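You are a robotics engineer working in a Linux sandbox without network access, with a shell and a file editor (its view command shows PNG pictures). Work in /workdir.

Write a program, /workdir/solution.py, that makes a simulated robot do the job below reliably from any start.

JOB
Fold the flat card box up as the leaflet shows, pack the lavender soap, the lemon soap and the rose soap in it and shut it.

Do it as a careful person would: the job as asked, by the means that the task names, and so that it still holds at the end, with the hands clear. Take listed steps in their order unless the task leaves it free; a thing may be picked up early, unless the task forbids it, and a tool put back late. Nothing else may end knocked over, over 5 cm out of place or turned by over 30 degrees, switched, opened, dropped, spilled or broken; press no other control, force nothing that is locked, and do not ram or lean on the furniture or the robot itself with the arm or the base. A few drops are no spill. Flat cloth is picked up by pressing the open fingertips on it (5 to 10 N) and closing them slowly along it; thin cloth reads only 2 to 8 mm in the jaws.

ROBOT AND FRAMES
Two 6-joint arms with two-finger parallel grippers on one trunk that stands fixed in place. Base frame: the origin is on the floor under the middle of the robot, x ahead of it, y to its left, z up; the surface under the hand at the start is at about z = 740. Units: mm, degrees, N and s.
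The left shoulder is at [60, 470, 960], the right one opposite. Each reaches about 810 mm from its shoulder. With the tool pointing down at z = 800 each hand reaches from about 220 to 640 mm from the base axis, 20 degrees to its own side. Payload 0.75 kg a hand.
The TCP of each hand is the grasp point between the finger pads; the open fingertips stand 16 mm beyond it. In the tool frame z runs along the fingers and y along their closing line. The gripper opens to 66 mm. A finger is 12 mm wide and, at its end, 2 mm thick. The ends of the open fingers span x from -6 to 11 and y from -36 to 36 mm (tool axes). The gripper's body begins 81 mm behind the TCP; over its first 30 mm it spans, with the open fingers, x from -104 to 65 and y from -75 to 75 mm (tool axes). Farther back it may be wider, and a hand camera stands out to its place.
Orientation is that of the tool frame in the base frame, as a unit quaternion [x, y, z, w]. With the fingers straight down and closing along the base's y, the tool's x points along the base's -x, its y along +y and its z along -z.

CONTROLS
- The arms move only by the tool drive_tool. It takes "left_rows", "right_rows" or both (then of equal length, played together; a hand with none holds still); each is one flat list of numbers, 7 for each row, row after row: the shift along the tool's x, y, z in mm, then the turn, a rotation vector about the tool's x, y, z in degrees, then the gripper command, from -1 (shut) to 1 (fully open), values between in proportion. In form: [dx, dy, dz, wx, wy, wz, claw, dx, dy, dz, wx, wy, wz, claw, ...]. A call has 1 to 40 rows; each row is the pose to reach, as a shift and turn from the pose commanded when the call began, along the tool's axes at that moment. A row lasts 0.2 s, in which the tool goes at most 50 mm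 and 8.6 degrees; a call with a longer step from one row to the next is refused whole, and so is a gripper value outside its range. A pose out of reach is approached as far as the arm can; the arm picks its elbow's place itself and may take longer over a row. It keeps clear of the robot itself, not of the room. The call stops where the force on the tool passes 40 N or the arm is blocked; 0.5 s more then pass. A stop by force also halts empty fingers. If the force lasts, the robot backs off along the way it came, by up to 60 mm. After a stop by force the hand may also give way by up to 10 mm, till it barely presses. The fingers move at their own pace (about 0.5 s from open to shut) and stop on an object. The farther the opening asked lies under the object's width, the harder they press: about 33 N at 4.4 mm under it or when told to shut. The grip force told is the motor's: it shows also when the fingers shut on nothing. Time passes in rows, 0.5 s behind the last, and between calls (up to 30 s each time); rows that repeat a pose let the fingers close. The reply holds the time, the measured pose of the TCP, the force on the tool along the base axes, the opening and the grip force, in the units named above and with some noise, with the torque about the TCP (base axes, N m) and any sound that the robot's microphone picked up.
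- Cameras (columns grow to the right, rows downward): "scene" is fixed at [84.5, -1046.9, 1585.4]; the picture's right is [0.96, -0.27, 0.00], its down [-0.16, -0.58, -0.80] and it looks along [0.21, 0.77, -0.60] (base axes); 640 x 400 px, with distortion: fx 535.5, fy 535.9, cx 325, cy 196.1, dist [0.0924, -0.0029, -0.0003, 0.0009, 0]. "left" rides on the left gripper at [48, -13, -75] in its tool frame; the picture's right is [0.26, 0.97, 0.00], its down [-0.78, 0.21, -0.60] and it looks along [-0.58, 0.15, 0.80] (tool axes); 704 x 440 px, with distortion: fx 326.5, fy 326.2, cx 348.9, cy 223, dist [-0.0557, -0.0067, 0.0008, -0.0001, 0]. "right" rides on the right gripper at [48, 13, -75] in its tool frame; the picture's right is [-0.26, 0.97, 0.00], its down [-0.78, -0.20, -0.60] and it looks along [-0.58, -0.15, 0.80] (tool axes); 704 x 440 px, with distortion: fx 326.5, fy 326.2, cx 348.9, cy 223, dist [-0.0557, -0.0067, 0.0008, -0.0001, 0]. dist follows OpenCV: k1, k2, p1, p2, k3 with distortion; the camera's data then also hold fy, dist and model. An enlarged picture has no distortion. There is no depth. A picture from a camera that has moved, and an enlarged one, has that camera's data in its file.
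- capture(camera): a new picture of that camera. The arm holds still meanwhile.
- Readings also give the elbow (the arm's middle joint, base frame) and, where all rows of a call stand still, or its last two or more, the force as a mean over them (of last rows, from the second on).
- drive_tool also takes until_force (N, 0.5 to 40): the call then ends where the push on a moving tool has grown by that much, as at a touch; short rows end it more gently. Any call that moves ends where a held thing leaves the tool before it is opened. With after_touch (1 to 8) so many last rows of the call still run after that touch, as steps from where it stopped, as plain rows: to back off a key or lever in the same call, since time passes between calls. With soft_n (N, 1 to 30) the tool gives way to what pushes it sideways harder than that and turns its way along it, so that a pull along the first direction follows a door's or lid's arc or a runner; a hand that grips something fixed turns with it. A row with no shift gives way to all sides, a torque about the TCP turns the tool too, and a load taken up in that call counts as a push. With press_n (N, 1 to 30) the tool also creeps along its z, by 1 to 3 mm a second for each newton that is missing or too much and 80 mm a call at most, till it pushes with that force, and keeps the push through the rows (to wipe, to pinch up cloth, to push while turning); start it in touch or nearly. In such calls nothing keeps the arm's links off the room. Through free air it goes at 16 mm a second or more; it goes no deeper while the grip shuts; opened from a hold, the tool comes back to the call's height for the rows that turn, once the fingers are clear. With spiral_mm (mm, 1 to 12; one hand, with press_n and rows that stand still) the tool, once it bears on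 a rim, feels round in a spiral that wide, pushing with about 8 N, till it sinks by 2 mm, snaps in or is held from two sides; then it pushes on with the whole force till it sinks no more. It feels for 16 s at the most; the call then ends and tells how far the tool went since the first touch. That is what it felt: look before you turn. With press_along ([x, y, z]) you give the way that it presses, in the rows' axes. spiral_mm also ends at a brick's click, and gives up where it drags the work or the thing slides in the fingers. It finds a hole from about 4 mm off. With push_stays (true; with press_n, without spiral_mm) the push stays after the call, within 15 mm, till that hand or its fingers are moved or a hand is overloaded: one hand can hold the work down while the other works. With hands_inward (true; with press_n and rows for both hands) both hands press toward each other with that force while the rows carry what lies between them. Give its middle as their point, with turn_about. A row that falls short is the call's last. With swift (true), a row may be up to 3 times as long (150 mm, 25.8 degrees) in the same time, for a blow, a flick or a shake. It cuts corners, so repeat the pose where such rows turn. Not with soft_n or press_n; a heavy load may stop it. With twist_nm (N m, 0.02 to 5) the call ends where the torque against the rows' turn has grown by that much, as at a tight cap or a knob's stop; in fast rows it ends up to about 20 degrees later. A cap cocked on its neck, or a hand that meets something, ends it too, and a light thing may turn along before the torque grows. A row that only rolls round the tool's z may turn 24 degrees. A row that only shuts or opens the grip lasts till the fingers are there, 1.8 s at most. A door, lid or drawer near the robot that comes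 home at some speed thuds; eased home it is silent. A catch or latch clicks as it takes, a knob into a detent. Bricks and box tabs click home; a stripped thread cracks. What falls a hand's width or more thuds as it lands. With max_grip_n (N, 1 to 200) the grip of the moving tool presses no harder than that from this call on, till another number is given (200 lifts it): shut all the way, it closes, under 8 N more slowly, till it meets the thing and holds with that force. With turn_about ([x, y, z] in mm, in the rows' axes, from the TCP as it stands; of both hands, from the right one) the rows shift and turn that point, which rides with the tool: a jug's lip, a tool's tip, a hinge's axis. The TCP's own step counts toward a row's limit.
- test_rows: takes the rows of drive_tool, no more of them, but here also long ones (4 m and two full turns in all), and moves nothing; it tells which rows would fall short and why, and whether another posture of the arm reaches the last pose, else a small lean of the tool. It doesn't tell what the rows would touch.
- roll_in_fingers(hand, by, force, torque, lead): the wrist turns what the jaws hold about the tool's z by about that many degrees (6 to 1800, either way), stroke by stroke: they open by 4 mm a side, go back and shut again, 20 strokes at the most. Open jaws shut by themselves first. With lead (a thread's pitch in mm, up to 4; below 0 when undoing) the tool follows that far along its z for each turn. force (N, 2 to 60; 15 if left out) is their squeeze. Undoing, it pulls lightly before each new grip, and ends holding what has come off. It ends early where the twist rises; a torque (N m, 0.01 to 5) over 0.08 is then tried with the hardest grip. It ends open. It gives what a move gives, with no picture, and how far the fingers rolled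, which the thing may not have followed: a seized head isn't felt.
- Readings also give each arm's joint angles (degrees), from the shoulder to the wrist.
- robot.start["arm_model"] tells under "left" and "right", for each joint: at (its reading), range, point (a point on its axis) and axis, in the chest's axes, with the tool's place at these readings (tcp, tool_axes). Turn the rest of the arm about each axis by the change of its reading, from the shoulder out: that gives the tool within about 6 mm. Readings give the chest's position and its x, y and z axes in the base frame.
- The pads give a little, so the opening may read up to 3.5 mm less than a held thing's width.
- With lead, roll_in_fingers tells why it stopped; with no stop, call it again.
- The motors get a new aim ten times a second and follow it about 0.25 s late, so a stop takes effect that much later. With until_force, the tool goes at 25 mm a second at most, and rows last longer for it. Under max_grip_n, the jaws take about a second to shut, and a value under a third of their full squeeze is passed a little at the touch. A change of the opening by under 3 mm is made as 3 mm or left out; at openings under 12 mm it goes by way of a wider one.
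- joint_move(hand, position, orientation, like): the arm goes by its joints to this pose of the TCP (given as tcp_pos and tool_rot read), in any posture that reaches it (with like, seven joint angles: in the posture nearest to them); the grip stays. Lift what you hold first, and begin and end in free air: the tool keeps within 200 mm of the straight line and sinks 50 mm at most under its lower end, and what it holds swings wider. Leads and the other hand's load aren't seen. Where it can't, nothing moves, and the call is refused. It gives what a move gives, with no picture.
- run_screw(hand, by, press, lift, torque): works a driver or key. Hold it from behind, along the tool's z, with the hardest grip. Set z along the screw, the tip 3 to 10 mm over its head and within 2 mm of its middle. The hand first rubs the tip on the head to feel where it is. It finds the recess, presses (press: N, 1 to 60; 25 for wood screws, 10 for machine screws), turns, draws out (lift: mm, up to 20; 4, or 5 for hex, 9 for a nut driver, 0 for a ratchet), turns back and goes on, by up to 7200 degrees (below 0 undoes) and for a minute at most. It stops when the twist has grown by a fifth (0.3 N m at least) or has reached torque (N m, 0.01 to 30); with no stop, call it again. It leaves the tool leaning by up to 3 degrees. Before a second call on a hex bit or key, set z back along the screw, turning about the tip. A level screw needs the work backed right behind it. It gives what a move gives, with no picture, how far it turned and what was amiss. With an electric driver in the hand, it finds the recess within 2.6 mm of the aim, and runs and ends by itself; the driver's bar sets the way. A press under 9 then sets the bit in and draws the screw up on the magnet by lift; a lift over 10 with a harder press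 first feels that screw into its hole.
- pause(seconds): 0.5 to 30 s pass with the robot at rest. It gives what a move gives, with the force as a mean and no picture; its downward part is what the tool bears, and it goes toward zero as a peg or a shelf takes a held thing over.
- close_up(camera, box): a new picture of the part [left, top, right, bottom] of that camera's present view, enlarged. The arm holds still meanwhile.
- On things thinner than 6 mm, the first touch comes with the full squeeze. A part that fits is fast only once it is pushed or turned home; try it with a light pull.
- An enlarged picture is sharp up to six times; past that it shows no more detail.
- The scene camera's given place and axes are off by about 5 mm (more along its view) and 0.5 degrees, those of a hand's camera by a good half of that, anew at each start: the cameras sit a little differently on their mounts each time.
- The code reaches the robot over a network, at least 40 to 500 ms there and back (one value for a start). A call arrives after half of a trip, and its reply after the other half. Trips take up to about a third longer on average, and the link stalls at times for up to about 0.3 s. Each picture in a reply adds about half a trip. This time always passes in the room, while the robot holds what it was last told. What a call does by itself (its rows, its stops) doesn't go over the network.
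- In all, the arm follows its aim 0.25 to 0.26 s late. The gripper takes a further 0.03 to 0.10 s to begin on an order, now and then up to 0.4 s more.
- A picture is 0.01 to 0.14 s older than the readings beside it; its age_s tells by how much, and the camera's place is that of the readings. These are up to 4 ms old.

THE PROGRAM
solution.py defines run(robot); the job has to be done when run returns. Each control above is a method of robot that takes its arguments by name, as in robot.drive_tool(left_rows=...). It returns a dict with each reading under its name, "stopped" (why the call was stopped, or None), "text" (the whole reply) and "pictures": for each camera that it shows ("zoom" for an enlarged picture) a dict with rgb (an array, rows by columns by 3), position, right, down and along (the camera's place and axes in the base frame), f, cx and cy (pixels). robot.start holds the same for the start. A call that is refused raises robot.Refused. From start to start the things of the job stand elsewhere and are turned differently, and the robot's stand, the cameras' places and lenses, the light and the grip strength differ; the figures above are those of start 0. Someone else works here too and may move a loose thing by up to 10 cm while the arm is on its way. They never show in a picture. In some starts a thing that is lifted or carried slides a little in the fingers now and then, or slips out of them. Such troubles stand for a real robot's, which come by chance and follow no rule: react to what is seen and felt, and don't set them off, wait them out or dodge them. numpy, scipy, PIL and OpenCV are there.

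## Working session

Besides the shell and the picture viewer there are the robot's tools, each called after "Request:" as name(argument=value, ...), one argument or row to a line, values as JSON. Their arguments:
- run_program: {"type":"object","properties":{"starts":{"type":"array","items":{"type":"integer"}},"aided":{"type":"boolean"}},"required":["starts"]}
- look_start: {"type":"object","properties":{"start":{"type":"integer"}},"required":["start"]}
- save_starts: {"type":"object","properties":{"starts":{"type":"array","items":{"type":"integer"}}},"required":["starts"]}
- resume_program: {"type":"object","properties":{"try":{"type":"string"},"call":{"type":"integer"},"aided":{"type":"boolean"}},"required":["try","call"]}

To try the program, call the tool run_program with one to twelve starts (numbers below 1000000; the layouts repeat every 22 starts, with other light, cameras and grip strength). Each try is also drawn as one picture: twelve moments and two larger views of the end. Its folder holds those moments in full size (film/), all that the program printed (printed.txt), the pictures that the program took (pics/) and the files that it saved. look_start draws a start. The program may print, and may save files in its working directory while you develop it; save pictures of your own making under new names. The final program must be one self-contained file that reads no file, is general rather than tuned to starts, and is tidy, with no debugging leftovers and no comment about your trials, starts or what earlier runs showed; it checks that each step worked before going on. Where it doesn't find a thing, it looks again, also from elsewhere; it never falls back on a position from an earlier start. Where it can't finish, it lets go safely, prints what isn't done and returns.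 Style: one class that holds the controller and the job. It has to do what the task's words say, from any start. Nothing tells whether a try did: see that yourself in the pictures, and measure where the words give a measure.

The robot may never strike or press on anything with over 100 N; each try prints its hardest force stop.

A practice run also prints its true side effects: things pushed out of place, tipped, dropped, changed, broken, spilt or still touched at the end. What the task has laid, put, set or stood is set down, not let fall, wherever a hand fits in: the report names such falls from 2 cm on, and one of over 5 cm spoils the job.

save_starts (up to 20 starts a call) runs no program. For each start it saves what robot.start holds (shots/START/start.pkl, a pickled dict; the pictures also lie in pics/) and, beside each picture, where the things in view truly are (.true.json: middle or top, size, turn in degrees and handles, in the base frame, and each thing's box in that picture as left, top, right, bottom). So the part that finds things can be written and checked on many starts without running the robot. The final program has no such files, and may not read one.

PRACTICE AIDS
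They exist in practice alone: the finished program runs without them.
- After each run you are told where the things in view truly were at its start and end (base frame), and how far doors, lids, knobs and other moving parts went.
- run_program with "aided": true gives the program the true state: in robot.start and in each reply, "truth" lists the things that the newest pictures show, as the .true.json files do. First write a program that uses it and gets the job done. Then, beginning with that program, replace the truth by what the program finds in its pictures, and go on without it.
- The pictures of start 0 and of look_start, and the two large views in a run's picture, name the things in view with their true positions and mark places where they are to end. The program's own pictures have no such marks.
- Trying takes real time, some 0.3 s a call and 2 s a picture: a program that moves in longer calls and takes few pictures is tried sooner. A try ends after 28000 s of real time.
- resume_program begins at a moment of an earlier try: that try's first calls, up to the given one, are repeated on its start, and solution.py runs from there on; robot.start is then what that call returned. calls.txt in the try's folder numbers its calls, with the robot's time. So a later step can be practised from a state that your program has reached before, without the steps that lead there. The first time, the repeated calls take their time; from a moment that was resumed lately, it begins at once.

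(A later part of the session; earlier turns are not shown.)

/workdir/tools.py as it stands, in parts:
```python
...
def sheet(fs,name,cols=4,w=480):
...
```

View /workdir/v/s.png

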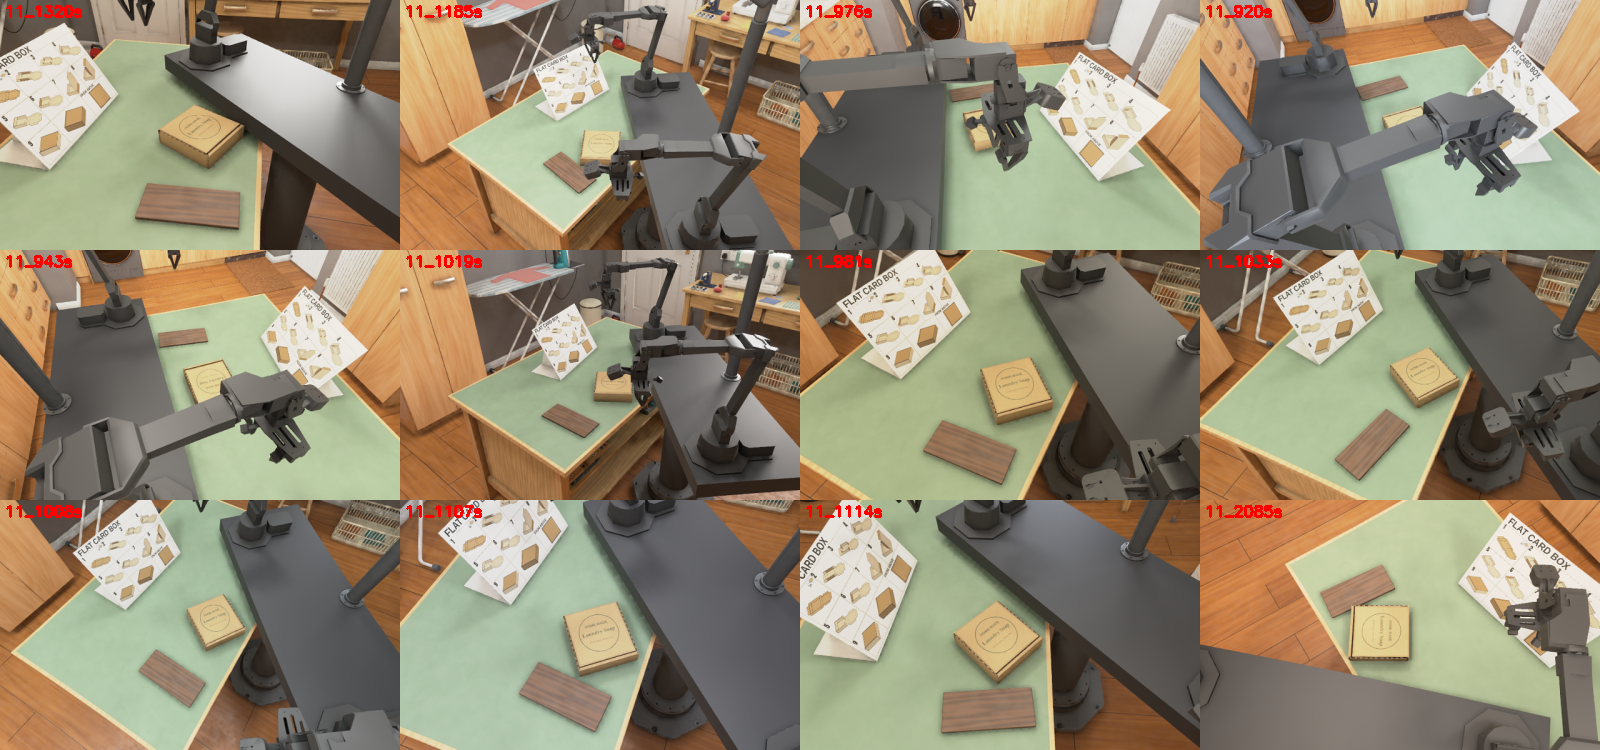

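View /workdir/runs/092_start279/film.png

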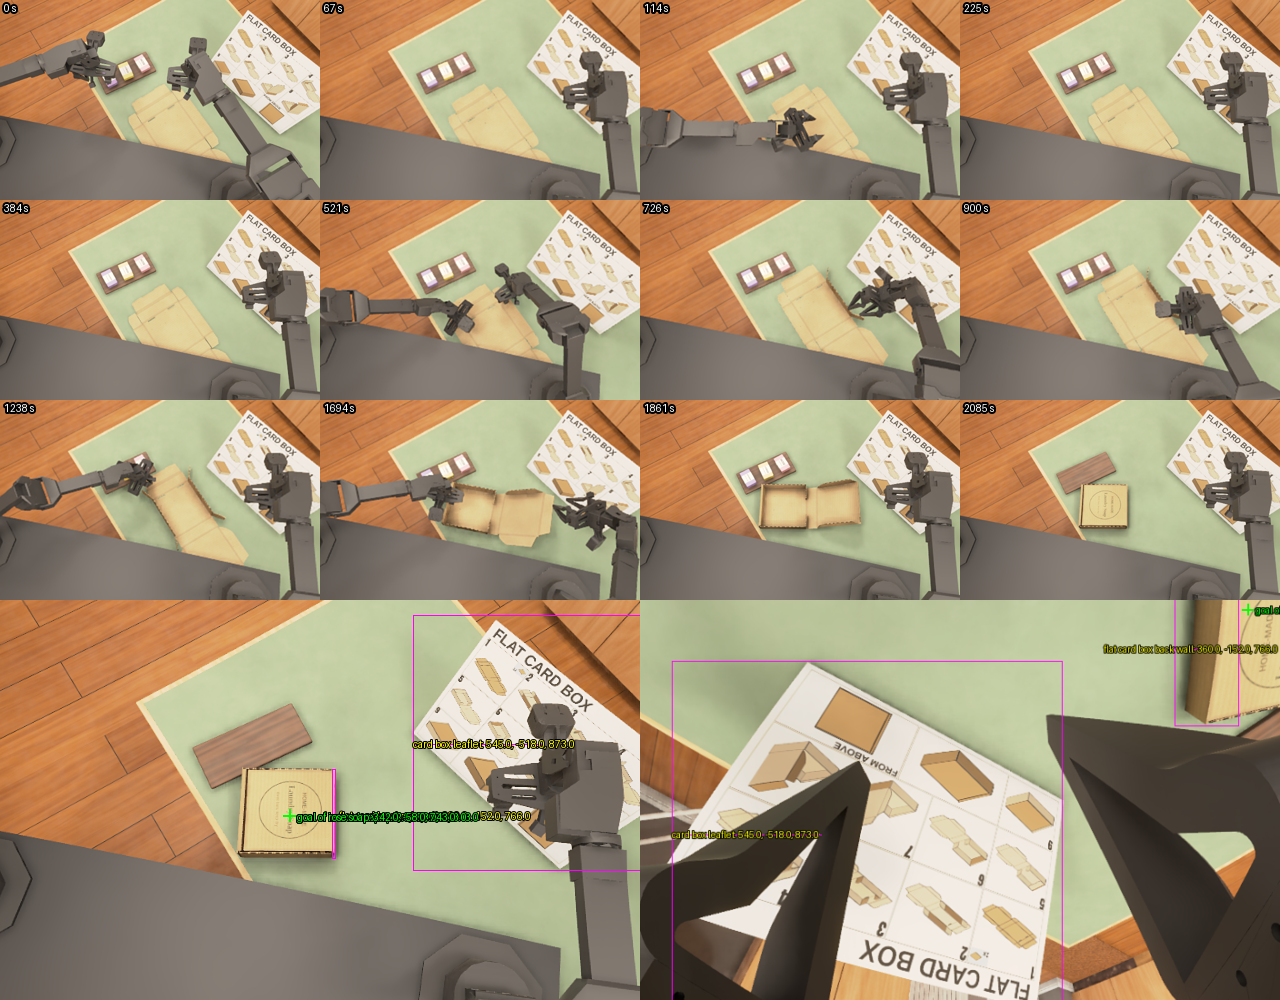

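```bash
cd /workdir && python - <<'E'
import glob, tools
fs=[]
for s in [264,267,269,272,227,248]:
    p=sorted(f for f in glob.glob(f'runs/092_start{s}/pics/*.png') if 'scene' not in f)
    fs+=p[-1:]
print(fs)
tools.sheet(fs,'s2',3,520)
E
for s in 279 248 227; do echo == $s; grep -n -i "stop\|force" runs/092_start$s/calls.txt | cut -c1-140 | head -12; done
```

```text
['runs/092_start264/pics/385_right.png', 'runs/092_start267/pics/373_right.png', 'runs/092_start269/pics/378_right.png', 'runs/092_start272/pics/401_right.png', 'runs/092_start227/pics/487_right.png', 'runs/092_start248/pics/517_right.png']
== 279
== 248
== 227
```

View /workdir/v/s2.png

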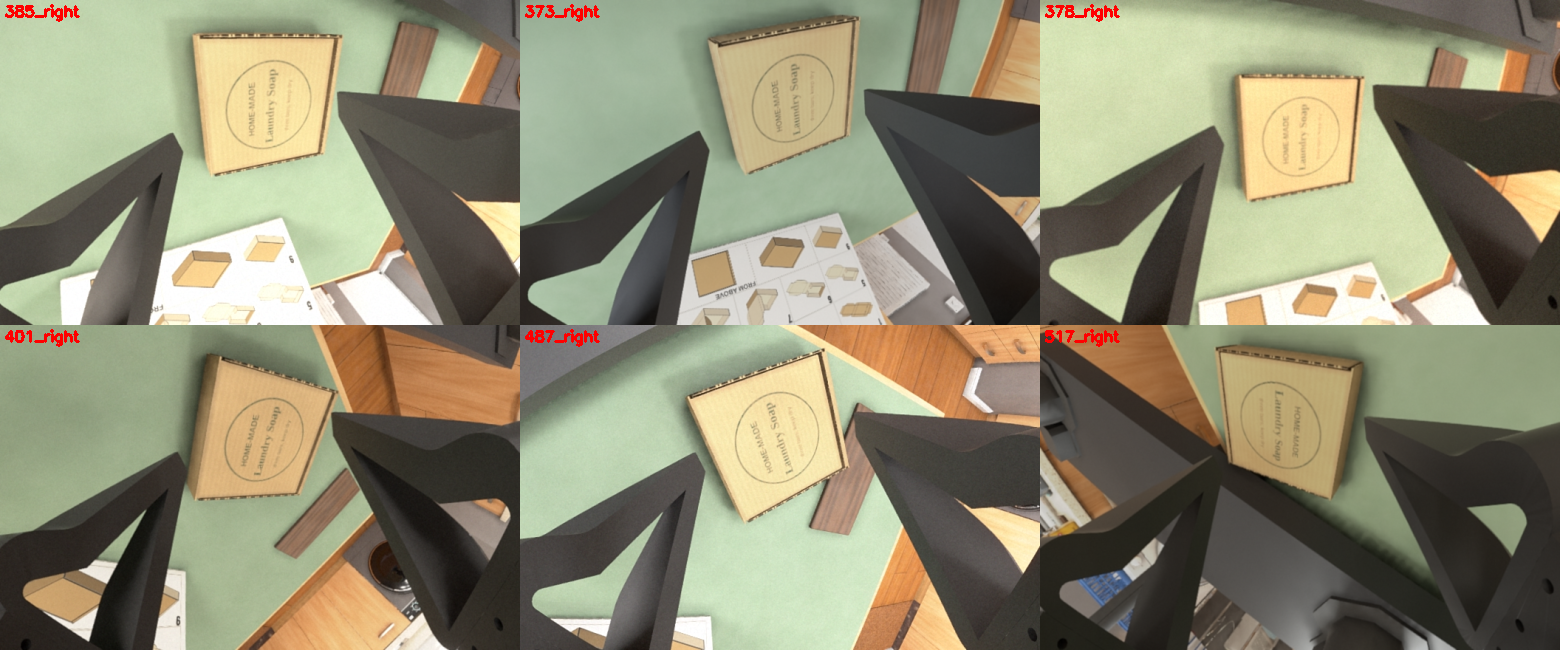

